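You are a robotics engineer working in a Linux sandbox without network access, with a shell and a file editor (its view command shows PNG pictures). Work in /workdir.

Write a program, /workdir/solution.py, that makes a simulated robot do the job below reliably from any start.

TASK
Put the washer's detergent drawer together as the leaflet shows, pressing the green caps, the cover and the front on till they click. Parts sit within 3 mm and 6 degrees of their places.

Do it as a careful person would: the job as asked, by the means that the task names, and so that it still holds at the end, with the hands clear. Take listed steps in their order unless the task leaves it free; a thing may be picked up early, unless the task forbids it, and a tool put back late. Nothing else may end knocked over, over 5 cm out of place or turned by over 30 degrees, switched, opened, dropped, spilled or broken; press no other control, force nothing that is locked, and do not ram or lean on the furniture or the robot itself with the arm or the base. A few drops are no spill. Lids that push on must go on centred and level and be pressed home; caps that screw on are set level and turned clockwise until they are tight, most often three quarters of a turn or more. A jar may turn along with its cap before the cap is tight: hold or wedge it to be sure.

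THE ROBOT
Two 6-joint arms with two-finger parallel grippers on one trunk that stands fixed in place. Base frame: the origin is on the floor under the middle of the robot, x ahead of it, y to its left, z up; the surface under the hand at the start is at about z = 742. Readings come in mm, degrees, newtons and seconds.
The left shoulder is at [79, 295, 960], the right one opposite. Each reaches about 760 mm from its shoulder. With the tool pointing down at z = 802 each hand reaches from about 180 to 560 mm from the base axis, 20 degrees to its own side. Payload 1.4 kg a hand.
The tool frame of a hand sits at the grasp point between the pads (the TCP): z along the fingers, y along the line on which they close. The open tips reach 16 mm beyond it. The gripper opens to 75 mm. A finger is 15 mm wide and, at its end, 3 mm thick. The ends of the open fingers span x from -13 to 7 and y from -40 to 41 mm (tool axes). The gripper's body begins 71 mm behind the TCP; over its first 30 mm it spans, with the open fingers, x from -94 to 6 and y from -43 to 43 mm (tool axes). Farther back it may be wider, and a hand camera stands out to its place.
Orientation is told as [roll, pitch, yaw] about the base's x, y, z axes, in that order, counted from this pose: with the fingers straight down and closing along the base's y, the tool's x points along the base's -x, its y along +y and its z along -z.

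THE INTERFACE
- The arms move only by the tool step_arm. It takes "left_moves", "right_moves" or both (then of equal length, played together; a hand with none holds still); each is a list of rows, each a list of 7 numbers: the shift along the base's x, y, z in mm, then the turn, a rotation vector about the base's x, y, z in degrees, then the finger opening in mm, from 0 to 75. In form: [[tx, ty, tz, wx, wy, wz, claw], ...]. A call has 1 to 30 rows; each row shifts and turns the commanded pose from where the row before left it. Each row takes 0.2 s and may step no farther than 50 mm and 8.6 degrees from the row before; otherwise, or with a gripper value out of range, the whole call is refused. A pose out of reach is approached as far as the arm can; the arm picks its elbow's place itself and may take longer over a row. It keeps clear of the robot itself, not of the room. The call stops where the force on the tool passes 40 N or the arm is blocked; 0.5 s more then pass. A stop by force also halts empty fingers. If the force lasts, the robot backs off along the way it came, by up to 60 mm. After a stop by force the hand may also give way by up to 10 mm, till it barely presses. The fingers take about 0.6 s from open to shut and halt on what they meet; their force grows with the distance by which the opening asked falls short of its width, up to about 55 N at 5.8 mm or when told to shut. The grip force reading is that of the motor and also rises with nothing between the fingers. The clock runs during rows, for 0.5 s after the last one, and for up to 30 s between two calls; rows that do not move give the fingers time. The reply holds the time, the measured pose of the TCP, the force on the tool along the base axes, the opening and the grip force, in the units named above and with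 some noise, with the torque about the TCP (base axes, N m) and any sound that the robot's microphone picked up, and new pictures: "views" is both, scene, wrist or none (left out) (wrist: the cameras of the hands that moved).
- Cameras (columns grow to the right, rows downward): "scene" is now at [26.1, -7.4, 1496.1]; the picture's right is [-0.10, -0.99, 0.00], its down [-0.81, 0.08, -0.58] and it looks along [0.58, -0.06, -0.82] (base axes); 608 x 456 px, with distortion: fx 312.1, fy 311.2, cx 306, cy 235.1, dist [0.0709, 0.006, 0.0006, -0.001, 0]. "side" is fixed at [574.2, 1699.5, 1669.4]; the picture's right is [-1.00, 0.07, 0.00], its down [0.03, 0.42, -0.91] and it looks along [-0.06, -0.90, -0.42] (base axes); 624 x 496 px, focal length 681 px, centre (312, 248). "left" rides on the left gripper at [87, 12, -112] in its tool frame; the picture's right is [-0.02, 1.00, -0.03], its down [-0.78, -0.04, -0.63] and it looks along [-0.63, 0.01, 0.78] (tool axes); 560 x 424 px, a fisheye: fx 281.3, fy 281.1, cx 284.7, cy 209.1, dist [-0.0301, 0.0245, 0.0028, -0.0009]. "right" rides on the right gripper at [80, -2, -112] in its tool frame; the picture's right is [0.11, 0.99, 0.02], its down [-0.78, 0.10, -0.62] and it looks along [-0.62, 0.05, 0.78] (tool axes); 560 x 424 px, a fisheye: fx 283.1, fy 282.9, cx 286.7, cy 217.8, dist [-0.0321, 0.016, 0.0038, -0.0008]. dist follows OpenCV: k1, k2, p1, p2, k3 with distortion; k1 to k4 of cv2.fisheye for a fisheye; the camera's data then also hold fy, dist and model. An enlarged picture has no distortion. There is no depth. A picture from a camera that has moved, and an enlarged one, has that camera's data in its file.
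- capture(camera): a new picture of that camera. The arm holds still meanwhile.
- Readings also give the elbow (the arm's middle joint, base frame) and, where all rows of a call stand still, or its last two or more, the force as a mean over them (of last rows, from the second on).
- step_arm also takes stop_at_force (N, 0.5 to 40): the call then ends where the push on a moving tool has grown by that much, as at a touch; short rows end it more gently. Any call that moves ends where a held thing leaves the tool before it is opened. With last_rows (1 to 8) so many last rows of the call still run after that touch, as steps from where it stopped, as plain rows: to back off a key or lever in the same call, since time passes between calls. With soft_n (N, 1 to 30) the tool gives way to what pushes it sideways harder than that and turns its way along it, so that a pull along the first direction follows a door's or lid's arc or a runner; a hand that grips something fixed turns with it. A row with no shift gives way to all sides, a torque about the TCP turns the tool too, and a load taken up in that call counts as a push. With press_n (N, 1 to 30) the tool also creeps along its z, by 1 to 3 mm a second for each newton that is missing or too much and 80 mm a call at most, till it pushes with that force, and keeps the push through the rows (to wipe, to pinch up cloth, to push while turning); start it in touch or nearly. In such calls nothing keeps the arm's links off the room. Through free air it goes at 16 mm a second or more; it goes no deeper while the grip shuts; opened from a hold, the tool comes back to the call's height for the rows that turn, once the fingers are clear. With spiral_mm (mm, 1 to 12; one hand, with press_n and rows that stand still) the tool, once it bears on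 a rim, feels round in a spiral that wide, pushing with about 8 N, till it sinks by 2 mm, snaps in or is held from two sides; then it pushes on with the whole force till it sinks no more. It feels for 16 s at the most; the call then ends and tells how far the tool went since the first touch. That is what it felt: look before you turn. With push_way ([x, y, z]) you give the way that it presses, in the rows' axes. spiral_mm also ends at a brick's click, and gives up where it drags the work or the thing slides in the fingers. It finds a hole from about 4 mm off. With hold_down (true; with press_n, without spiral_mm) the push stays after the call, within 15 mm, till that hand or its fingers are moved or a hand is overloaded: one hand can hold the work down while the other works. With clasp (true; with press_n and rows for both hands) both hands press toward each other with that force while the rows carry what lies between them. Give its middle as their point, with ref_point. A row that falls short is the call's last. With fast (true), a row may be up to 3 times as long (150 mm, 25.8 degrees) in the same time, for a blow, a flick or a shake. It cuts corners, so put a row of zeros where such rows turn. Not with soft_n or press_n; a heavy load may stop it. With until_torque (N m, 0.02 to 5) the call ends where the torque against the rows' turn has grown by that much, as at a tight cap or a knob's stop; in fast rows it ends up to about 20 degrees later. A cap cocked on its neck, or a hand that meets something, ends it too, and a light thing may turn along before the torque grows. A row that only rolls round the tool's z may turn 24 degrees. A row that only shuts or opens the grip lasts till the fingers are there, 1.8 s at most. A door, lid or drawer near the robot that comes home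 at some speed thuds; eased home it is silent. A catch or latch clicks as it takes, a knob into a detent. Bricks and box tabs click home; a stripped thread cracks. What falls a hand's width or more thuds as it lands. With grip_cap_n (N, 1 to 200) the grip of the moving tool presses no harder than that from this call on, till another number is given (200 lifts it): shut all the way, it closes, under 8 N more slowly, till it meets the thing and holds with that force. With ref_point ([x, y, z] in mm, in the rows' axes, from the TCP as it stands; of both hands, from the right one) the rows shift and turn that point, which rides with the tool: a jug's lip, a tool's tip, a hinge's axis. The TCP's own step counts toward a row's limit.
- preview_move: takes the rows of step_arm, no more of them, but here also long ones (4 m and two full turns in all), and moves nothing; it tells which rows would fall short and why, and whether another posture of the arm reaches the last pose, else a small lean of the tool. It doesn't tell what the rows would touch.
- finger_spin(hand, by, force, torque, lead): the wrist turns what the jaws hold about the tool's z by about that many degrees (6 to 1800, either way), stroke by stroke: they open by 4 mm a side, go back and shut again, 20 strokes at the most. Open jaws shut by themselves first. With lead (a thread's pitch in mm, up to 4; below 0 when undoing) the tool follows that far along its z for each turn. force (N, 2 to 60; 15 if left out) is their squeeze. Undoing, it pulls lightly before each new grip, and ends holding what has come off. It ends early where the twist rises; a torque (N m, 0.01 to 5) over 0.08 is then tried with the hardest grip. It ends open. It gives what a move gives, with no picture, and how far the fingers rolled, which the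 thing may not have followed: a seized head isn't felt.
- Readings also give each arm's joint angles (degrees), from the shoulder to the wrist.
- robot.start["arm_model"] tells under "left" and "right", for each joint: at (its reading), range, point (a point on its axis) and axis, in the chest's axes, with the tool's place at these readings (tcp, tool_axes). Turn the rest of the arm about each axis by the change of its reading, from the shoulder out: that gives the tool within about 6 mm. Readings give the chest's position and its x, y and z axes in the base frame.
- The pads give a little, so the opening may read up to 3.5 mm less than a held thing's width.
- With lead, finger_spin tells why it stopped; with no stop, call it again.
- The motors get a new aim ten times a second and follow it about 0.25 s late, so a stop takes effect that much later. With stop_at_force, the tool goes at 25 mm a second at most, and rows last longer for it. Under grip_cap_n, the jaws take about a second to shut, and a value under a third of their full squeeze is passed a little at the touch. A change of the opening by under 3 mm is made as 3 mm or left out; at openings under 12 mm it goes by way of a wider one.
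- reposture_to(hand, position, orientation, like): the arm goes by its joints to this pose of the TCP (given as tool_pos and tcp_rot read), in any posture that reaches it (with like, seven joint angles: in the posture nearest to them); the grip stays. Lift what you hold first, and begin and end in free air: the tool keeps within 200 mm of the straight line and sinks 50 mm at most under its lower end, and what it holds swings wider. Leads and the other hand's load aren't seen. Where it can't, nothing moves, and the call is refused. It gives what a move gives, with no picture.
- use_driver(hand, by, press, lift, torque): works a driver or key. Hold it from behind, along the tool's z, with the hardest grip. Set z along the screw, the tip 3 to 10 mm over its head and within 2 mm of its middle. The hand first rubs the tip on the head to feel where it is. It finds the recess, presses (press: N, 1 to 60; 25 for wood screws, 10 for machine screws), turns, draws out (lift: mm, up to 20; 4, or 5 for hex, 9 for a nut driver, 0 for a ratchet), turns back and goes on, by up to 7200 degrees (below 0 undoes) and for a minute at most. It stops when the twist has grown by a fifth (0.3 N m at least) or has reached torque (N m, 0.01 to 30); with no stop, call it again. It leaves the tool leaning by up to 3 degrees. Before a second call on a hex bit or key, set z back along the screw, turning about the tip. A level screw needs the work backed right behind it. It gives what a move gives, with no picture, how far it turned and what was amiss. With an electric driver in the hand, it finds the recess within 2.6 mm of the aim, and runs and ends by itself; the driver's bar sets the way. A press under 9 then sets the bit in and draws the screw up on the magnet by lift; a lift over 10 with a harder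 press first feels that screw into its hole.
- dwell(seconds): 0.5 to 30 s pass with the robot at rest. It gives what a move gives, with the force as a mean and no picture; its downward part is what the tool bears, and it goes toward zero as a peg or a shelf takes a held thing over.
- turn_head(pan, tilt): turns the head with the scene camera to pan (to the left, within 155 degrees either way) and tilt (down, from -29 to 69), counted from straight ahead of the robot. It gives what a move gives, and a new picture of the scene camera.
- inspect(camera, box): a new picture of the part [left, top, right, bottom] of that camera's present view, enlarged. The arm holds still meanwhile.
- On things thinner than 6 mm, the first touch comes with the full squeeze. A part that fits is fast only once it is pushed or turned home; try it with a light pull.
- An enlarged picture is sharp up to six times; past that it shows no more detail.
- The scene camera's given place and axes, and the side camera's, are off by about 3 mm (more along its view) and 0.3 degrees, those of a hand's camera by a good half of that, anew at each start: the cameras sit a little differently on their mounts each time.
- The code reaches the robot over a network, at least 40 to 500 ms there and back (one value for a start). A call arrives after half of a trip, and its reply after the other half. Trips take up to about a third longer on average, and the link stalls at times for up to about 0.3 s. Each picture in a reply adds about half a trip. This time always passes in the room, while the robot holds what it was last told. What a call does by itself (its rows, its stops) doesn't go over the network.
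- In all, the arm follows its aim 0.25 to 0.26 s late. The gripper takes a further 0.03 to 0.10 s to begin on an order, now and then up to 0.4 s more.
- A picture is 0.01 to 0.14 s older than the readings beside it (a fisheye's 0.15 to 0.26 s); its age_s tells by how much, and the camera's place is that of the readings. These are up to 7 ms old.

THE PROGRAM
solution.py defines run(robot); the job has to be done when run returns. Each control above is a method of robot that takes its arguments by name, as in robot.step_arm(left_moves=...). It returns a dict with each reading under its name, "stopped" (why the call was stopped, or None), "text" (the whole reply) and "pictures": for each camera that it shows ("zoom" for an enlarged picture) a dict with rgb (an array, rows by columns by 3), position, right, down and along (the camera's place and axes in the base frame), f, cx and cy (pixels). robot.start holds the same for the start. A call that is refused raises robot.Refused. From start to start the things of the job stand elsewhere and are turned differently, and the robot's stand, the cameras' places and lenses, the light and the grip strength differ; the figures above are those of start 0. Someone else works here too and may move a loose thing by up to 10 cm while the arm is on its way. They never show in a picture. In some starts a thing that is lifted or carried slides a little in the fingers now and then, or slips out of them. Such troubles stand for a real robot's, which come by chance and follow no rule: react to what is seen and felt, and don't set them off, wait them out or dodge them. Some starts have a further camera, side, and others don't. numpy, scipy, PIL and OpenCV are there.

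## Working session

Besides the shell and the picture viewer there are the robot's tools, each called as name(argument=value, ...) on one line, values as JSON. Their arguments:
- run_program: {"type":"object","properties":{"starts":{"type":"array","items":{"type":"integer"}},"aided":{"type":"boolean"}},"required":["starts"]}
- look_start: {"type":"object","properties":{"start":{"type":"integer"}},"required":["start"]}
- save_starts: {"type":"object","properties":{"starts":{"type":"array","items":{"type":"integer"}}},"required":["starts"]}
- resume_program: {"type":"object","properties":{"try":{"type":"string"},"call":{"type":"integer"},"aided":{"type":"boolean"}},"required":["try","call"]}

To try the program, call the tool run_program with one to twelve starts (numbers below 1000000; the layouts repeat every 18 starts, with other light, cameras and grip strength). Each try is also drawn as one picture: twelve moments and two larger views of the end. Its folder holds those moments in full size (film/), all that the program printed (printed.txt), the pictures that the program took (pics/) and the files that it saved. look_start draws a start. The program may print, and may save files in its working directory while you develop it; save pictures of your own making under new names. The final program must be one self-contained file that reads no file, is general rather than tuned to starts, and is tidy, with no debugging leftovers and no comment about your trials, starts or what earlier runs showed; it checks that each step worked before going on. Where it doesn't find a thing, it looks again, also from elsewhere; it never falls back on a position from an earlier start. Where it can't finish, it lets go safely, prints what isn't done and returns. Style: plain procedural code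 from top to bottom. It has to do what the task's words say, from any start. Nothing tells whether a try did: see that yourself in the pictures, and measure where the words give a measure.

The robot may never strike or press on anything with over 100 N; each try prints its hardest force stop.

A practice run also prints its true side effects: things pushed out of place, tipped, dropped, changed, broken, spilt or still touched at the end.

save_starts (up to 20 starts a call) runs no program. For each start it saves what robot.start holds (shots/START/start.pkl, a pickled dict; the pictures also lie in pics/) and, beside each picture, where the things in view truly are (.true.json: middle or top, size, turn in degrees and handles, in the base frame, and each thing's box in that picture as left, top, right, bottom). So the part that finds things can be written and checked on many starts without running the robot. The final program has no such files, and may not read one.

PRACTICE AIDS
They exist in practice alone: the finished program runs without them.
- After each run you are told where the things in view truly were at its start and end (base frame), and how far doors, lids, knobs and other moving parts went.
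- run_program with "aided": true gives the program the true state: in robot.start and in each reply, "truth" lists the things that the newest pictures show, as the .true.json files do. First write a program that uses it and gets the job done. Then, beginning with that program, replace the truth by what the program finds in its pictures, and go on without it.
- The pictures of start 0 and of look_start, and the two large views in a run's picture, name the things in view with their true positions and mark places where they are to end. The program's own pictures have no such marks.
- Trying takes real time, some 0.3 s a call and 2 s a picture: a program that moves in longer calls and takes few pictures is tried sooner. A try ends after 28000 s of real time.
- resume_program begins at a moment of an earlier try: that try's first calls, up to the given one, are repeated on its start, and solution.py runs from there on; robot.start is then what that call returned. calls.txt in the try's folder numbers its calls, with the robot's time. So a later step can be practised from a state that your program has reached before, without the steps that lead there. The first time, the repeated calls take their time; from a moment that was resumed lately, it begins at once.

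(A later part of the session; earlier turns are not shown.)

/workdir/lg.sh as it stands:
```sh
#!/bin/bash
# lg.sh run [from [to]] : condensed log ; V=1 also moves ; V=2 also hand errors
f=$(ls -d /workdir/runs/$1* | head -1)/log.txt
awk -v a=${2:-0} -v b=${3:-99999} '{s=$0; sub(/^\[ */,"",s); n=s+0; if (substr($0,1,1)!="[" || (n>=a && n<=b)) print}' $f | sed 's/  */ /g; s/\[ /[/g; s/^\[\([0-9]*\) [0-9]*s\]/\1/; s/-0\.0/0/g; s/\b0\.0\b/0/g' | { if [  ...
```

resume_program(try="011_start1", call=256)

```text
start 1: the program ran to its end; ended at 757 s after 115 calls; force stops 0; side effects: disp front is still touched; picture: runs/014_start1/film.png
truly, at the start (base frame, mm): detergent drawer shell middle [543.0, -11.0, 766.0], turned 74.0 degrees; softener cup middle [536.0, 239.0, 768.0], turned 80.0 degrees; bleach cup middle [536.0, 327.0, 768.0], turned 63.0 degrees; liquid gate middle [604.0, -218.0, 776.0], turned 87.0 degrees; powder sieve middle [453.0, 220.0, 775.0], turned 11.0 degrees; siphon cap middle [450.0, 331.0, 773.0], turned -39.0 degrees; siphon cap middle [486.0, 290.0, 773.0], turned -72.0 degrees; cup cover middle [547.0, -208.0, 759.0], turned 96.0 degrees; drawer front middle [653.0, -220.0, 778.0], turned -93.0 degrees; green t-shirt middle [573.0, 569.0, 777.0], its own corners (two of the hem, then the upper outer ends) [[493.0, 569.0, 745.0], [567.0, 591.0, 743.0], [596.0, 472.0, 742.0], [509.0, 638.0, 744.0]], the middle of its top edge [669.0, 522.0, 743.0], 17% lying open; grey panel tray middle [586.0, -217.0, 749.0], turned -93.0 degrees; grey cup tray middle [514.0, 278.0, 750.0], turned -95.0 degrees
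truly, at the end (base frame, mm): detergent drawer shell middle [350.0, 1.0, 766.0], turned 47.0 degrees; softener cup middle [289.0, 25.0, 768.0], turned 47.0 degrees; bleach cup middle [327.0, 65.0, 768.0], turned 47.0 degrees; liquid gate middle [373.0, -19.0, 776.0], turned -133.0 degrees; powder sieve middle [453.0, 220.0, 775.0], turned 11.0 degrees; siphon cap middle [319.0, 72.0, 780.0], turned -72.0 degrees; siphon cap middle [282.0, 32.0, 780.0], turned -147.0 degrees; cup cover middle [310.0, 39.0, 806.0], turned 47.0 degrees; drawer front middle [420.0, -64.0, 824.0], turned 47.0 degrees; grey panel tray middle [593.0, -220.0, 749.0], turned -93.0 degrees; grey cup tray middle [514.0, 278.0, 750.0], turned -95.0 degrees; detergent drawer leaflet middle [830.0, 17.0, 869.0], turned -88.0 degrees
Traceback (most recent call last):
  File "solution.py", line 1364, in run
    resume(robot)
    ~~~~~~^^^^^^^
  File "<string>", line 3, in resume
  File "solution.py", line 1319, in g
    try: r = f(*a, **k)
             ~^^^^^^^^^
  File "solution.py", line 1248, in fit_part
    insert(name, plan)
    ~~~~~~^^^^^^^^^^^^
  File "solution.py", line 1319, in g
    try: r = f(*a, **k)
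             ~^^^^^^^^^
  File "solution.py", line 1228, in insert
    raise Setback(f"the {name} does not go in")
<run_path>.Setback: the front does not go in

calls 371 cpu 14s wall 268s
```

```bash
cd /workdir; ./lg.sh 014 | grep -v '^[0-9]* \(shell\|>\|softener\|bleach\|plan_w\)' | grep '^[0-9]' | tail -150
```

```text
256 PLAN right cost 10 lean 0 w 3 pick 10/23 put 0/13 end [373.4 -17.5 749.0 0.2 0.1 44.8]
258 REG ['right'] {'gate': 0.8} (0.1s)
258 gate [601.9 -214.6 744.9 0.3 -0.1 86.5] moved [0.8 -0.1 0.2 0 0.3 -0.2]
260 REG ['right'] {'gate': 0.83} (0.2s)
260 gate [601.1 -214.9 744.9 0.2 -0.1 86.6] moved [-0.8 -0.3 0 0 -0.1 0]
270 REG ['right'] {'gate': 0.87} (0.1s)
270 gate [603.2 -215.5 776.9 -6.8 0.4 86.6] moved [0 -0.3 3.5 0.2 0.1 0]
275 REG ['left', 'right'] {'shell': 0.79, 'gate': 0.78} (0.8s)
275 gate [380.7 -31.0 823.2 1.4 -0.9 -137.8] moved [0.3 -0.1 -0.9 0 0.2 0] VS SEAT [-4.8 -15.8 74.1 1.3 -0.8 176.3]
278 REG ['left', 'right'] {'shell': 0.8, 'gate': 0.75} (0.7s)
278 gate [375.4 -18.6 813.7 1.3 -0.2 -134.9] moved [0 -0.1 0.5 0.1 0.2 -0.1] VS SEAT [0.3 -3.5 64.6 1.2 -0.1 179.2]
282 ENTER [-0.1 0.5 1.3 -0.1 0.1 0.1]
283 ENTERED [0.7 0.7 -4.3 0 -0.2 0]
284 . r 16 [-0.5 -1.2 -59.2] at [367.8 -11.3 813.3] F [-0.3 -0.7 -0.6] o 1.9 57.9 {'stop_at_force': 7} !! stopped in row 11 (right hand)
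284 lower -> 6.546000734885297
285 . r 13 [-0.3 -0.2 -44.7] at [367.1 -12.3 808.4] F [0 -0.5 0.9] o 1.9 57.7 {'stop_at_force': 16} !! stopped in row 13 (right hand)
285 lower -> 1.6448100381078348
289 REG ['left', 'right'] {'shell': 0.82, 'gate': 0.69} (1.0s)
289 gate [372.4 -17.7 750.3 0.4 0 -134.1] moved [-0.2 0.4 -0.4 0.1 -0.2 0] VS SEAT [0.4 -0.2 1.2 0.3 0 -179.8]
289 PLAN right cost 22 lean 0 w 8 pick 22/28 put 0/18 end [419.3 -64.0 746.2 -0.1 0 45.7]
292 REG ['right'] {'front': 0.72} (0.8s)
292 front [648.1 -216.0 748.7 -0.4 -0.1 -93.6] moved [2.5 -0.5 -0.4 -0.2 0.1 -0.2]
294 REG ['right'] {'front': 0.7} (0.5s)
294 front [648.3 -216.0 748.7 -0.4 -0.3 -93.6] moved [0.2 0 0 -0.1 0 0]
304 REG ['right'] {'front': 0.77} (0.1s)
304 front [655.3 -217.9 777.9 15.1 -0.5 -93.4] moved [1.4 -1.8 1.5 1.7 0.5 0]
309 REG ['left', 'right'] {'shell': 0.84, 'front': 0.75} (0.9s)
309 front [427.9 -67.9 816.5 -0.7 0.9 42.9] moved [0.7 1.3 5.0 -1.2 0.7 0] VS SEAT [3.3 -10.0 70.2 -0.5 0.8 -2.8]
312 REG ['left', 'right'] {'shell': 0.79, 'front': 0.77} (0.9s)
312 front [418.6 -63.7 804.2 -0.7 0.7 44.9] moved [0.2 -0.1 -0.1 0 0 0] VS SEAT [-0.1 -0.1 58.0 -0.5 0.6 -0.8]
315 ENTER [-0.9 -0.1 4.2 0 0.1 -0.1]
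316 ENTERED [0.6 0.4 -1.2 0.2 -0.4 0.2]
317 ENTERED [0.2 0.4 -1.0 0.4 -0.6 0.2]
318 ENTERED [-0.6 -0.3 -1.1 0.3 -0.4 0.1]
319 ENTERED [-0.5 -0.3 -1.0 0.2 -0.2 0.1]
320 ENTERED [-0.5 -0.3 -1.0 0.2 -0.2 0.1]
321 ENTERED [0.3 -0.2 -0.7 0 0 0.1]
322 ENTERED [-0.4 0.6 -0.6 0 0 0.2]
323 ENTERED [0.1 0 -0.8 0 0 0.1]
324 ENTERED [0 0.1 -0.8 0 0.3 -0.1]
327 REG ['left', 'right'] {'shell': 0.79, 'front': 0.79} (1.2s)
327 front [419.9 -65.7 804.2 -1.3 0.7 44.1] moved [0.1 0.1 0.1 0 0.2 0] VS SEAT [-0.1 -2.4 58.2 -1.1 0.6 -1.6]
330 ENTER [-0.1 -0.3 2.3 -0.1 0 -0.1]
331 ENTERED [-0.3 1.1 1.1 0.2 -0.3 0]
332 ENTERED [0.1 0.2 0.8 0.2 -0.3 -0.1]
333 ENTERED [0 -0.1 0.6 0.1 -0.3 -0.1]
334 ENTERED [0 -0.1 0.6 0.1 -0.3 -0.1]
335 ENTERED [0 0.1 0.7 0.1 -0.3 -0.1]
336 ENTERED [0.3 -0.6 0.9 0.1 -0.3 -0.1]
337 ENTERED [0.1 -0.5 0.7 0.1 -0.3 -0.1]
338 ENTERED [0.1 -0.2 0.9 0 -0.2 -0.1]
339 ENTERED [0.8 1.1 1.1 -0.2 0.3 0]
342 REG ['left', 'right'] {'shell': 0.77, 'front': 0.79} (0.8s)
342 front [419.2 -66.1 800.1 -1.2 0.6 44.1] moved [-0.3 0.1 0.2 0 -0.3 0] VS SEAT [-1.1 -2.1 54.0 -1.1 0.6 -1.6]
347 ENTER [-0.3 -0.5 2.3 -0.1 -0.1 0]
348 ENTERED [1.1 1.1 -0.9 0.4 -0.4 0]
349 ENTERED [1.0 0.8 -0.7 0.5 -0.6 0]
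350 ENTERED [0.4 1.6 -0.5 0.4 -0.6 0.1]
351 ENTERED [0.3 0.3 -0.9 0.3 -0.4 0]
352 ENTERED [0.1 0.4 -0.8 0.4 -0.4 0]
353 ENTERED [0.1 -0.1 -0.6 0.1 0.2 0.1]
354 ENTERED [0.5 0.3 -0.5 0.2 -0.1 0.1]
355 ENTERED [0.2 -0.5 -0.5 0 -0.1 0]
356 ENTERED [0 -0.4 -0.7 0 -0.1 0]
359 REG ['left', 'right'] {'shell': 0.81, 'front': 0.79} (0.7s)
359 front [422.1 -65.9 806.0 -1.5 0.4 43.8] moved [0.4 0 -0.1 0 0.3 0] VS SEAT [1.3 -4.2 59.8 -1.4 0.3 -1.7]
362 ENTER [0.2 0.1 3.1 -0.3 -0.2 -0.3]
363 ENTERED [0.6 -0.1 -0.8 0.1 -0.1 -0.1]
364 ENTERED [0.2 0 -0.5 0.3 -0.2 0]
365 ENTERED [0.2 0 -0.5 0.3 -0.2 0]
366 ENTERED [0 -0.1 -0.8 0.1 -0.1 0.1]
367 ENTERED [0.4 0 -0.7 0.1 -0.1 0.2]
368 ENTERED [0.8 -1.0 -1.3 0.1 0 0.1]
369 ENTERED [-0.1 1.2 -0.6 0.2 -0.1 0.2]
370 ENTERED [0.1 -0.3 -0.7 0.1 -0.2 0.1]
371 ENTERED [-0.8 0.4 -0.7 0 -0.1 0.2]
371 SETBACK insert the front does not go in
371 Traceback (most recent call last):
371 END cpu 14s wall 268s
```

```bash
cd /workdir && wc -l src/*.py dev/*.py && cat mk.sh && cat src/a_geo.py src/b_models.py
```

```text
    77 src/a_geo.py
   168 src/b_models.py
   220 src/c_vision.py
   239 src/d_arm.py
   229 src/e_look.py
   147 src/f_plan.py
   191 src/g_job.py
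     6 dev/c1.py
     9 dev/c2.py
    25 dev/c3.py
    52 dev/cal.py
    16 dev/data.py
    48 dev/dimfit.py
    35 dev/e1.py
    45 dev/e2.py
    11 dev/ed.py
    89 dev/exp006.py
    44 dev/geo.py
    42 dev/models.py
    25 dev/replay.py
     4 dev/resume.py
    33 dev/t_fing.py
    15 dev/t_scene.py
    99 dev/tail.py
   131 dev/vis.py
  2000 total
#!/bin/bash
cd /workdir
if [ "$1" = final ]; then cat src/[a-z]_*.py > solution.py; else cat src/[a-z]_*.py dev/tail.py > solution.py; fi
python3 -c "import solution" && wc -l solution.py
"""Put the washer's detergent drawer together.

Every part has a small solid model whose edges are fitted to enlarged pictures.
The shell is first set where both arms reach it. Then, in the leaflet's order, one
hand brings each part while the other hand's camera watches from the side.
Lengths are in mm, angles in degrees, and poses are 4 x 4 matrices.
"""
from functools import lru_cache
from itertools import product
from types import SimpleNamespace

import cv2
import numpy as np
from scipy.spatial import ConvexHull, cKDTree
from scipy.spatial.transform import Rotation

HANDS = ("left", "right")
OTHER = {"left": "right", "right": "left"}
DOWN = np.diag([-1.0, 1.0, -1.0])
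S = SimpleNamespace()  # all that is known during one run


class Setback(Exception):
    """A step did not work out and has to be tried anew."""


# ---------------------------------------------------------------- poses

def rot(vector):
    return cv2.Rodrigues(np.radians(np.asarray(vector, float)))[0]


def pose(position=(0, 0, 0), axes=np.eye(3)):
    T = np.eye(4)
    T[:3, :3], T[:3, 3] = axes, position
    return T


def turned(yaw, position=(0, 0, 0)):
    return pose(position, rot([0, 0, yaw]))


def inv(T):
    return pose(-T[:3, :3].T @ T[:3, 3], T[:3, :3].T)


def apply(T, points):
    return np.asarray(points, float) @ T[:3, :3].T + T[:3, 3]


def diff(A, B):
    """The shift and the rotation vector that take pose B to pose A."""
    turn = Rotation.from_matrix(A[:3, :3] @ B[:3, :3].T).as_rotvec(degrees=True)
    return np.r_[A[:3, 3] - B[:3, 3], turn]


def nudge(T, change):
    return pose(T[:3, 3] + change[:3], rot(change[3:6]) @ T[:3, :3])


def raised(T, height):
    return pose((0, 0, height)) @ T


def size(vector):
    return float(np.linalg.norm(vector))


def unit(vectors):
    return vectors / (np.linalg.norm(vectors, axis=-1, keepdims=True) + 1e-12)


def spread(shift, turn):
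    """A pose's covariance from its standard deviations (one or three each)."""
    return np.diag(np.r_[np.ones(3) * shift, np.ones(3) * turn] ** 2)


# ---------------------------------------------------------------- shapes
# A shape is a list of convex solids, each given by its corners. A part's origin is the
# middle of its foot; when it is in its place, its y axis points to the drawer's back.

def box(xs, ys, zs):
    return np.array(list(product(xs, ys, zs)), float)


def bevelled(xs, ys, zs, bevel):
    x, y, z = [(min(v) + bevel, max(v) - bevel) for v in (xs, ys, zs)]
    return np.vstack([box(xs, y, z), box(x, ys, z), box(x, y, zs)])


def plate(half_outline, ys):
    return np.vstack([box((-x, x), ys, [z]) for x, z in half_outline])


def lathe(x, y, profile, sides=24):
    a = np.arange(sides) * 2 * np.pi / sides
    return np.vstack([np.c_[x + r * np.cos(a), y + r * np.sin(a), 0 * a + z] for r, z in profile])


def tube(half_x, half_y, radius, section, steps):
    """A wall of the given cross-section round a rectangle with rounded corners."""
    cuts = []
    for k, (sx, sy) in enumerate(((1, 1), (-1, 1), (-1, -1), (1, -1))):
        for a in np.pi / 2 * (k + np.arange(steps + (half_x > radius)) / steps):
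            cuts.append([(sx * (half_x - radius) + (radius + out) * np.cos(a),
                          sy * (half_y - radius) + (radius + out) * np.sin(a), z) for out, z in section])
    return [np.array(cuts[i - 1] + cuts[i]) for i in range(len(cuts))]


def shell_shape():
    solids = [box((-57, 57), (-88, 91), (0, 3)), plate([(64, 0), (64, 46), (61.7, 50)], (-91, -88)),
              box((-57, 57), (88, 91), (0, 34)), box((-57, 57), (30, 33), (0, 34)),
              box((4, 7), (30, 91), (0, 34)), lathe(0, -60, [(3.85, 2), (3.85, 22.6), (3.05, 24.1)])]
    for s in (-1, 1):
        solids += [box((54 * s, 57 * s), (-88, 28), (0, 50)), box((54 * s, 57 * s), (28, 91), (0, 34))]
        for k in (-1, 1):
            solids.append(np.vstack([box((49 * s, 54 * s), (1.9 * k - 30, 5 * k - 30), (2, 43)),
                                     box((49 * s, 54 * s), (3.9 * k - 30, 5 * k - 30), [47])]))
    return solids


def cup_shape(half_x):
    section = [(-1.1, 0), (-0.2, 1.3), (0, 45.6), (-0.4, 46), (-1.5, 46), (-1.9, 45.6), (-2.1, 0)]
    return tube(half_x, 27.1, 4, section, 3) + [box((1.8 - half_x, half_x - 1.8), (-25.3, 25.3), (1, 2)),
                                                lathe(0, 10, [(3.8, 1), (3.8, 38.1), (3.2, 40.1)])]


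def cap_shape():
    return [lathe(0, 0, [(7.3, 0), (7.4, 0.8), (7.4, 53.6), (6.6, 55.6)], 32)]


def sieve_shape():
    return tube(23.1, 23.1, 23.1, [(0, 0), (0, 11.8), (-2.8, 11.8), (-2.8, 0)], 10) + [
        lathe(0, 0, [(22, 0), (22, 2)]), lathe(0, 0, [(7.55, 1), (7.55, 57.8), (6.65, 60)], 32)]


def gate_shape():
    return [plate([(51, 0), (53.5, 3), (53.5, 43.9)], (-1.5, 1.5)), plate([(20, 43.9), (16, 61.9)], (-1.5, 1.5))]


def cover_shape():
    """Its holes are drawn as very thin solids on the top."""
    solids = [box((-57, 57), (-30.6, 30.6), (0, 10.6)), bevelled((0.8, 5.2), (-17.7, 17.7), (8, 26.6), 0.6)]
    for x in (-25, 30.5):
        solids += [lathe(x, 10, [(8.75, 10.6), (8.75, 10.65)]), box((x - 14.7, x + 14.7), (-21.8, -8.2), (10.6, 10.65))]
    return solids


def front_shape():
    return [bevelled((-71, 71), (-2.9, 5.1), (0, 66), 1.3), bevelled((-30, 30), (-11.9, -1), (38, 46), 1.3),
            box((-70, 70), (4, 11.9), (50, 54)), box((58, 70), (4, 11.9), (0, 54)), box((-70, -58), (4, 11.9), (0, 54))]


def hand_shape(opening):
    """Fingers, gripper body, wrist and camera, in the tool frame."""
    sections = [(14.3, -5.3, 5.5, 0, 2.4), (8, -11.2, 5.7, 0, 3.5), (0, -18.8, 5.9, 0.15, 4.7), (-15, -31.7, 6.3, 0.95, 7.4),
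                (-30, -44.6, 6.3, 1.8, 14.3), (-45, -58, 6.3, 2.5, 21.4), (-62, -94, 6.3, 3, 35), (-78, -94, 6.3, 3, 35)]
    solids = [box((-94, 6), (-44, 44), (-101, -71)), lathe(-44, 0, [(33, -101), (40, -230)], 8),
              box((70, 100), (-18, 22), (-130, -100)), box((-20, 75), (-4, 10), (-123, -111))]
    for s in (-1, 1):
        cuts = [box((x0, x1), (s * (opening / 2 + y0), s * (opening / 2 + y1)), [z]) for z, x0, x1, y0, y1 in sections]
        solids += [np.vstack(pair) for pair in zip(cuts, cuts[1:])]
    return solids


def distance_to(model, points):
    """How far each point lies outside the model (below zero: inside)."""
    heights = points @ model.planes[:, :3].T + model.planes[:, 3]
    return np.maximum.reduceat(heights, model.first, axis=1).min(1)


def build(solids, step=2.0):
    """A model: the solids' face planes, and points along their outer edges.

    A row of its edges holds a point, the edge's direction, the normals of the two faces,
    a weight, and -1 at a hole or else 1."""
    planes, first, rows = [], [], []
    for corners in solids:
        hull = ConvexHull(corners)
        first.append(sum(map(len, planes)))
        planes.append(np.unique(hull.equations.round(6), axis=0))
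        solid = 1 if np.ptp(corners[:, 2]) > 0.1 else -1
        for (face, k), neighbour in np.ndenumerate(hull.neighbors):
            n1, n2 = hull.equations[[face, neighbour], :3]
            if neighbour > face and n1 @ n2 < 0.9999:
                a, b = corners[np.delete(hull.simplices[face], k)]
                count = max(1, round(size(b - a) / step))
                rest = np.r_[unit(b - a), n1, n2, min(1, size(b - a) / step), solid]
                rows.append(np.c_[a + np.outer(np.arange(count) + 0.5, b - a) / count, np.tile(rest, (count, 1))])
    edges = np.vstack(rows)
    model = SimpleNamespace(planes=np.vstack(planes), first=np.array(first), corners=np.vstack(solids), dark=False)
    points, n1, n2 = edges[:, :3], edges[:, 6:9], edges[:, 9:12]
    cosine = np.sum(n1 * n2, 1, keepdims=True)
    probes = [0.02 * unit(a - cosine * b) - 0.001 * b for a, b in ((n1, n2), (n2, n1))]
    model.edges = edges[np.all([distance_to(model, points + s * p) > 0 for p in probes for s in (1, -1)], 0)]
    cloud = np.vstack([model.corners, points])
    model.cloud = cloud[np.unique(np.round(cloud / 7), axis=0, return_index=True)[1]]
    model.bounds = np.array([model.corners.min(0), model.corners.max(0)])
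    return model


@lru_cache(None)
def hand_model(opening, with_camera=True):
    solids = hand_shape(opening)
    model = build(solids if with_camera else solids[:2] + solids[4:])
    model.edges, model.dark = model.edges[model.edges[:, 2] > -22], True
    return model


# ---------------------------------------------------------------- parts
# hue: the range of its colour (None: white or grey); turns: the turns about z that leave it alike;
# twins: turns that look nearly alike; on, seat: what it goes on, and
# where; entry: how far above the seat it first meets that; clicks: it has to be pressed home;
# holds: for each way to grip it the middle of the pads, the axis on which they close, its width
# there, and how far the fingers may lean sideways.

def part(shape, hue, holds, turns=(0,), twins=(), on="shell", seat=None, entry=0, clicks=False):
    return SimpleNamespace(model=build(shape), hue=hue, holds=holds, turns=turns, twins=twins,
                           on=on, seat=seat, entry=entry, clicks=clicks)


ROUND = tuple(range(0, 360, 15))
PARTS = {
    "shell": part(shell_shape(), None, twins=(180,),
                  holds=[((55.5, 0, 32), 0, 3, 0), ((-55.5, 0, 32), 0, 3, 0), ((-24, 31.5, 20), 1, 3, 0)]),
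    "softener cup": part(cup_shape(28.6), (180, 250), twins=(90, 180, 270), seat=(-25, 60.5, 3), entry=31,
                         holds=[((0, 0, 40), 1, 54.2, 0), ((0, 0, 38), 0, 57.2, 0)]),
    "bleach cup": part(cup_shape(23.1), (30, 80), twins=(90, 180, 270), seat=(30.5, 60.5, 3), entry=31,
                       holds=[((0, 0, 40), 1, 54.2, 0), ((0, 0, 38), 0, 46.2, 0)]),
    "first cap": part(cap_shape(), (85, 160), turns=ROUND, on="softener cup", seat=(0, 10, 6), entry=34,
                      clicks=True, holds=[((0, 0, 46), 1, 15, 0)]),
    "second cap": part(cap_shape(), (85, 160), turns=ROUND, on="bleach cup", seat=(0, 10, 6), entry=34,
                       clicks=True, holds=[((0, 0, 46), 1, 15, 0)]),
    "cover": part(cover_shape(), None, twins=(180,), seat=(0, 60.5, 41.4), entry=16, clicks=True,
                  holds=[((3, 0, 19.5), 0, 4.6, 0)]),
    "sieve": part(sieve_shape(), (-30, 22), turns=ROUND, seat=(0, -60, 3), entry=21,
                  holds=[((0, 0, 49), 1, 15, 0)]),
    "gate": part(gate_shape(), (140, 205), turns=(0, 180), seat=(0, -30, 3), entry=47,
                 holds=[((0, 0, 47), 1, 3, 26)]),
    "front": part(front_shape(), None, twins=(180,), seat=(0, -96.5, 0), entry=50, clicks=True,
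                  holds=[((0, 1.1, 60.5), 1, 8, 30)]),
}
STEPS = list(PARTS)[1:]
```

```bash
cd /workdir && cat src/c_vision.py
```

```text
# ---------------------------------------------------------------- fitting a model to a picture
# A body is (model, its pose in the camera's frame, scale). A change of a body has seven
# numbers: shift, rotation vector, and growth in percent.

def camera_pose(picture):
    u, _, v = np.linalg.svd(np.array([picture["right"], picture["down"], picture["along"]], float).T)
    return pose(picture["position"], u @ v)


def pixels(picture, points):
    """Where points of the camera's frame appear in its picture."""
    points = np.atleast_2d(points)
    x, y = points[:, :2].T / np.maximum(points[:, 2], 1e-3)
    k = picture.get("dist")
    if picture.get("model") == "fisheye":
        r = np.hypot(x, y) + 1e-12
        t = np.arctan(r)
        gain = t * np.polyval([k[3], k[2], k[1], k[0], 1], t * t) / r
        x, y = x * gain, y * gain
    elif k is not None:
        r = x * x + y * y
        gain = np.polyval([k[4], k[1], k[0], 1], r) + 2 * k[2] * y + 2 * k[3] * x
        x, y = x * gain + k[3] * r, y * gain + k[2] * r
    return np.stack([picture["f"] * x + picture["cx"], picture.get("fy", picture["f"]) * y + picture["cy"]], 1)


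def features(picture):
    """Brightness and two colour differences, on a roughly logarithmic scale."""
    if "features" not in picture:
        light = np.log(cv2.GaussianBlur(np.asarray(picture["rgb"], np.float32), (0, 0), 0.7) + 60)
        picture["features"] = light @ np.float32([[1 / 3, 1, 0.5], [1 / 3, -1, 0.5], [1 / 3, 0, -1]])
    return picture["features"]


def hidden(body, points):
    """Which points of the camera's frame the body hides."""
    model, M, scale = body
    back = inv(M)
    at_point = (apply(back, points) / scale @ model.planes[:, :3].T + model.planes[:, 3]).astype(np.float32)
    fall = at_point - (model.planes[:, :3] @ back[:3, 3] / scale + model.planes[:, 3]).astype(np.float32)
    fall[np.abs(fall) < 1e-6] = 1e-6
    crossing = at_point / fall
    enters = np.maximum.reduceat(np.where(fall > 0, crossing, 0), model.first, axis=1)
    leaves = np.minimum.reduceat(np.where(fall < 0, crossing, 1), model.first, axis=1)
    return (np.minimum(leaves, 1) - np.maximum(enters, 0)).max(1) * np.linalg.norm(points, axis=1) > 0.02


def visible_edges(picture, body, others=(), most=900):
    """The body's edges that show in the picture, their points, and which of them are outlines."""
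    model, M, scale = body
    edges = model.edges
    sight = inv(M)[:3, 3] / scale - edges[:, :3]
    n1, n2 = edges[:, 6:9], edges[:, 9:12]
    faces1, faces2 = np.sum(sight * n1, 1) > 0, np.sum(sight * n2, 1) > 0
    outline = faces1 != faces2
    points = apply(M, edges[:, :3] * scale)
    uv = pixels(picture, points)
    inside = (points[:, 2] > 10) & np.all((uv > 3) & (uv < np.array(picture["rgb"].shape[1::-1]) - 4), 1)
    keep = np.flatnonzero(inside & (outline | faces1 & (np.sum(n1 * n2, 1) < 0.65) & (not model.dark)))
    keep = keep[::len(keep) // most + 1]
    for blocker in (body, *others):
        keep = keep[~hidden(blocker, points[keep])]
    return edges[keep], points[keep], outline[keep]


def project_edges(picture, points, directions):
    """Edge points in the picture, their normals there, and how a shift moves them along these."""
    uv = pixels(picture, points)
    slope = np.stack([(pixels(picture, points + axis * 0.01) - uv) * 100 for axis in np.eye(3)], 2)
    normal = unit(np.einsum("nij,nj->ni", slope, directions))[:, ::-1] * [-1, 1]
    return uv, normal, np.einsum("ni,nij->nj", normal, slope)


def scan_edges(picture, body, others, reach):
    """Seek steps of colour across each visible edge, up to reach pixels to either side."""
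    edges, points, outline = visible_edges(picture, body, others, 900 if reach < 8 else 450)
    if len(edges) < 12:
        return None
    M = body[1]
    uv, normal, gain = project_edges(picture, points, edges[:, 3:6] @ M[:3, :3].T)
    offsets = np.arange(-reach - 1, reach + 1.01, 0.5)
    line = uv[:, None] - 0.5 + normal[:, None] * offsets[:, None]
    along = (normal[:, ::-1] * [1, -1])[:, None]
    colour = np.mean([cv2.remap(features(picture), (line + k * along).astype(np.float32), None, cv2.INTER_CUBIC,
                                borderMode=cv2.BORDER_REPLICATE) for k in (-1.5, 0, 1.5)], 0)
    steps = colour[:, 2:] - colour[:, :-2]
    height = np.linalg.norm(steps, axis=2)
    a, b, c = height[:, :-2], height[:, 1:-1], height[:, 2:]
    peak = (b > a) & (b >= c)
    # Of two faces that meet, the one that looks more upward is the brighter.
    between = (edges[:, 6:9] - edges[:, 9:12]) @ M[:3, :3].T
    upward = between @ camera_pose(picture)[2, :3]
    brighter = np.sign(np.sum(between * gain, 1) * upward) * (np.abs(upward) > 0.3) * ~outline * edges[:, 13]
    peak &= steps[:, 1:-1, 0] * brighter[:, None] >= 0
    lever = points - M[:3, 3]
    return SimpleNamespace(J=np.c_[gain, np.radians(np.cross(lever, gain)), np.sum(gain * lever, 1) / 100],
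                           offset=offsets[2:-2] + 0.25 * peak * (a - c) / np.minimum(a - 2 * b + c, -1e-9),
                           strength=peak * b * b / (b * b + 0.025 ** 2) * edges[:, 12:13],
                           total=edges[:, 12].sum(), per_mm=np.median(np.linalg.norm(gain, axis=1)))


def match(scan, change, width):
    """Pair each edge with its nearest step: the normal equations and the share of edges found."""
    width = width * np.hypot(1.0, 0.25 * scan.per_mm)
    likely = scan.strength * np.exp(-0.5 * ((scan.offset - (scan.J @ change)[:, None]) / width) ** 2)
    best = np.arange(len(likely)), likely.argmax(1)
    weighted = scan.J.T * likely[best] / (1.5 + (0.4 * scan.per_mm) ** 2)
    return weighted @ scan.J, weighted @ scan.offset[best], likely[best].sum() / scan.total


def sway(scan, doubt):
    """By how many pixels the edges may be off."""
    return np.sqrt(np.mean(np.sum(scan.J @ doubt * scan.J, 1)))


def best_change(scan, doubt):
    """Search by annealed sampling for the change that lays the most edges on steps of colour."""
    J, strength = scan.J.astype(np.float32), scan.strength.astype(np.float32)
    count, length = strength.shape
    firmness, stiffness = np.linalg.inv(doubt), scan.J.T @ scan.J / count
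    changes = S.rng.multivariate_normal(np.zeros(7), doubt, 3000, method="cholesky")
    changes[0] = 0
    for blur in np.geomspace(max(sway(scan, doubt) / 4, 1), 0.7, 9):
        score = np.minimum(cv2.GaussianBlur(strength, (int(blur * 6) * 2 + 1, 1), blur * 2) * blur * 5,
                           cv2.dilate(strength, np.ones((1, int(blur * 4) * 2 + 1))))
        score[:, [0, -1]] = 0
        cells = np.clip((changes.astype(np.float32) @ J.T * 2 + length / 2).astype(np.int32), 0, length - 1)
        merit = score.ravel()[cells + np.arange(count) * length].mean(1) - 0.002 * np.sum(changes @ firmness * changes, 1)
        best = changes[np.argsort(-merit)[:40]]
        scatter = np.linalg.inv(4 * stiffness / blur ** 2 + 4 * firmness)
        changes = np.vstack([best, np.repeat(best, 25, 0)
                             + S.rng.multivariate_normal(np.zeros(7), scatter, 1000, method="cholesky")])
    return best[0]


def fit(picture, body, doubt, others=(), tries=1):
    """Fit a body whose change has the covariance doubt. Gives (share of edges found, body)."""
    model, guess, scale = body
    firmness = np.linalg.inv(doubt)

    def changed(change):
        return model, nudge(guess, change), scale + change[6] / 100

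    best = 0.0, body
    first = scan_edges(picture, body, others, 1)
    for attempt in range(tries if first else 0):
        total = S.rng.multivariate_normal(np.zeros(7), doubt, method="cholesky") * min(attempt, 1)
        for share in (1, 0.1, 0, 0):
            scan = scan_edges(picture, changed(total), others, int(min(70, 5 + 2.5 * sway(first, doubt * share))))
            if scan is None:
                break
            if share:
                total = total + best_change(scan, doubt * share)
                continue
            change = np.zeros(7)
            for width in (1.6, 1.3, 1, 1):
                H, g, found = match(scan, change, width)
                change = np.linalg.solve(H + firmness, g - firmness @ total)
            total = total + change
        else:
            best = max(best, (found, changed(total)), key=lambda result: result[0])
        if best[0] > 0.75:
            break
    return best


def coloured(picture, hue):
    """The pixels that may belong to a part of this hue."""
    hsv = cv2.cvtColor(cv2.GaussianBlur(np.asarray(picture["rgb"], np.float32) / 255, (0, 0), 1), cv2.COLOR_RGB2HSV)
    if hue is None:
        return hsv[..., 1] < 0.33
    return ((hsv[..., 0] - hue[0]) % 360 < hue[1] - hue[0]) & (hsv[..., 1] > 0.33)


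def edge_maps(picture, hue):
    """For eight directions: how strong an edge of this hue lies near each second pixel."""
    gx, gy = (cv2.Sobel(features(picture), cv2.CV_32F, *order) / 8 for order in ((1, 0), (0, 1)))
    steps = np.array([np.sum((gx * np.cos(a) + gy * np.sin(a)) ** 2, 2) for a in np.arange(8) * np.pi / 8], np.float32)
    near = cv2.dilate(coloured(picture, hue).astype(np.uint8), np.ones((3, 3)))
    maps = steps / (steps + 0.035 ** 2) * (steps > 0.85 * steps.max(0)) * near
    return np.array([cv2.GaussianBlur(cv2.dilate(m, np.ones((3, 3))), (0, 0), 0.8)[::2, ::2] for m in maps])


def sweep(picture, name, stances, cells):
    """Slide a part's edges over the picture, in each stance and round each cell (x, y) of the table.

    Gives the best few world poses."""
    model, eye = PARTS[name].model, camera_pose(picture)
    reach = int(16 * picture["f"] / (eye[2, 3] - S.table)) + 1
    maps = np.pad(edge_maps(picture, PARTS[name].hue), ((0, 0), (reach, reach), (reach, reach)))
    windows = np.lib.stride_tricks.sliding_window_view(maps, (2 * reach + 1,) * 2, (1, 2))
    span = int(max(size(np.ptp(model.bounds, axis=0)), 90) / 32 * reach)
    busy = span * cv2.blur(maps.max(0), (span, span))[reach:-reach, reach:-reach]
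    hits = []
    for x, y in cells:
        u, v = (pixels(picture, apply(inv(eye), (x, y, S.table + 25)))[0] / 2).astype(int)
        if not (0 <= v < busy.shape[0] and 0 <= u < busy.shape[1] and busy[v, u] > 1):
            continue
        for stance in stances:
            T = pose((x, y, 0)) @ stance
            M = inv(eye) @ T
            edges, points, _ = visible_edges(picture, (model, M, S.scale), most=130)
            if len(edges) < 25:
                continue
            uv, normal, _ = project_edges(picture, points, edges[:, 3:6] @ M[:3, :3].T)
            direction = np.round(np.arctan2(normal[:, 1], normal[:, 0]) * 8 / np.pi).astype(int) % 8
            score = windows[direction, (uv[:, 1] / 2).astype(int), (uv[:, 0] / 2).astype(int)].mean(0)
            peaks = score * (score == cv2.dilate(score, np.ones((5, 5))))
            middle = points.mean(0)
            for row, column in zip(*np.unravel_index(np.argsort(-peaks, None)[:2], score.shape)):
                was = eye[:3, :3] @ middle
                now = eye[:3, :3] @ (middle + np.array([column - reach, row - reach, 0]) * 2 * middle[2] / picture["f"])
                hits.append((peaks[row, column], pose(now * was[2] / now[2] - was) @ T))
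    chosen = []
    for _, T in sorted(hits, key=lambda hit: -hit[0])[:150]:
        if len(chosen) < 8 and all(size(diff(T, other)) > 14 for other in chosen):
            chosen.append(T)
    return chosen
```

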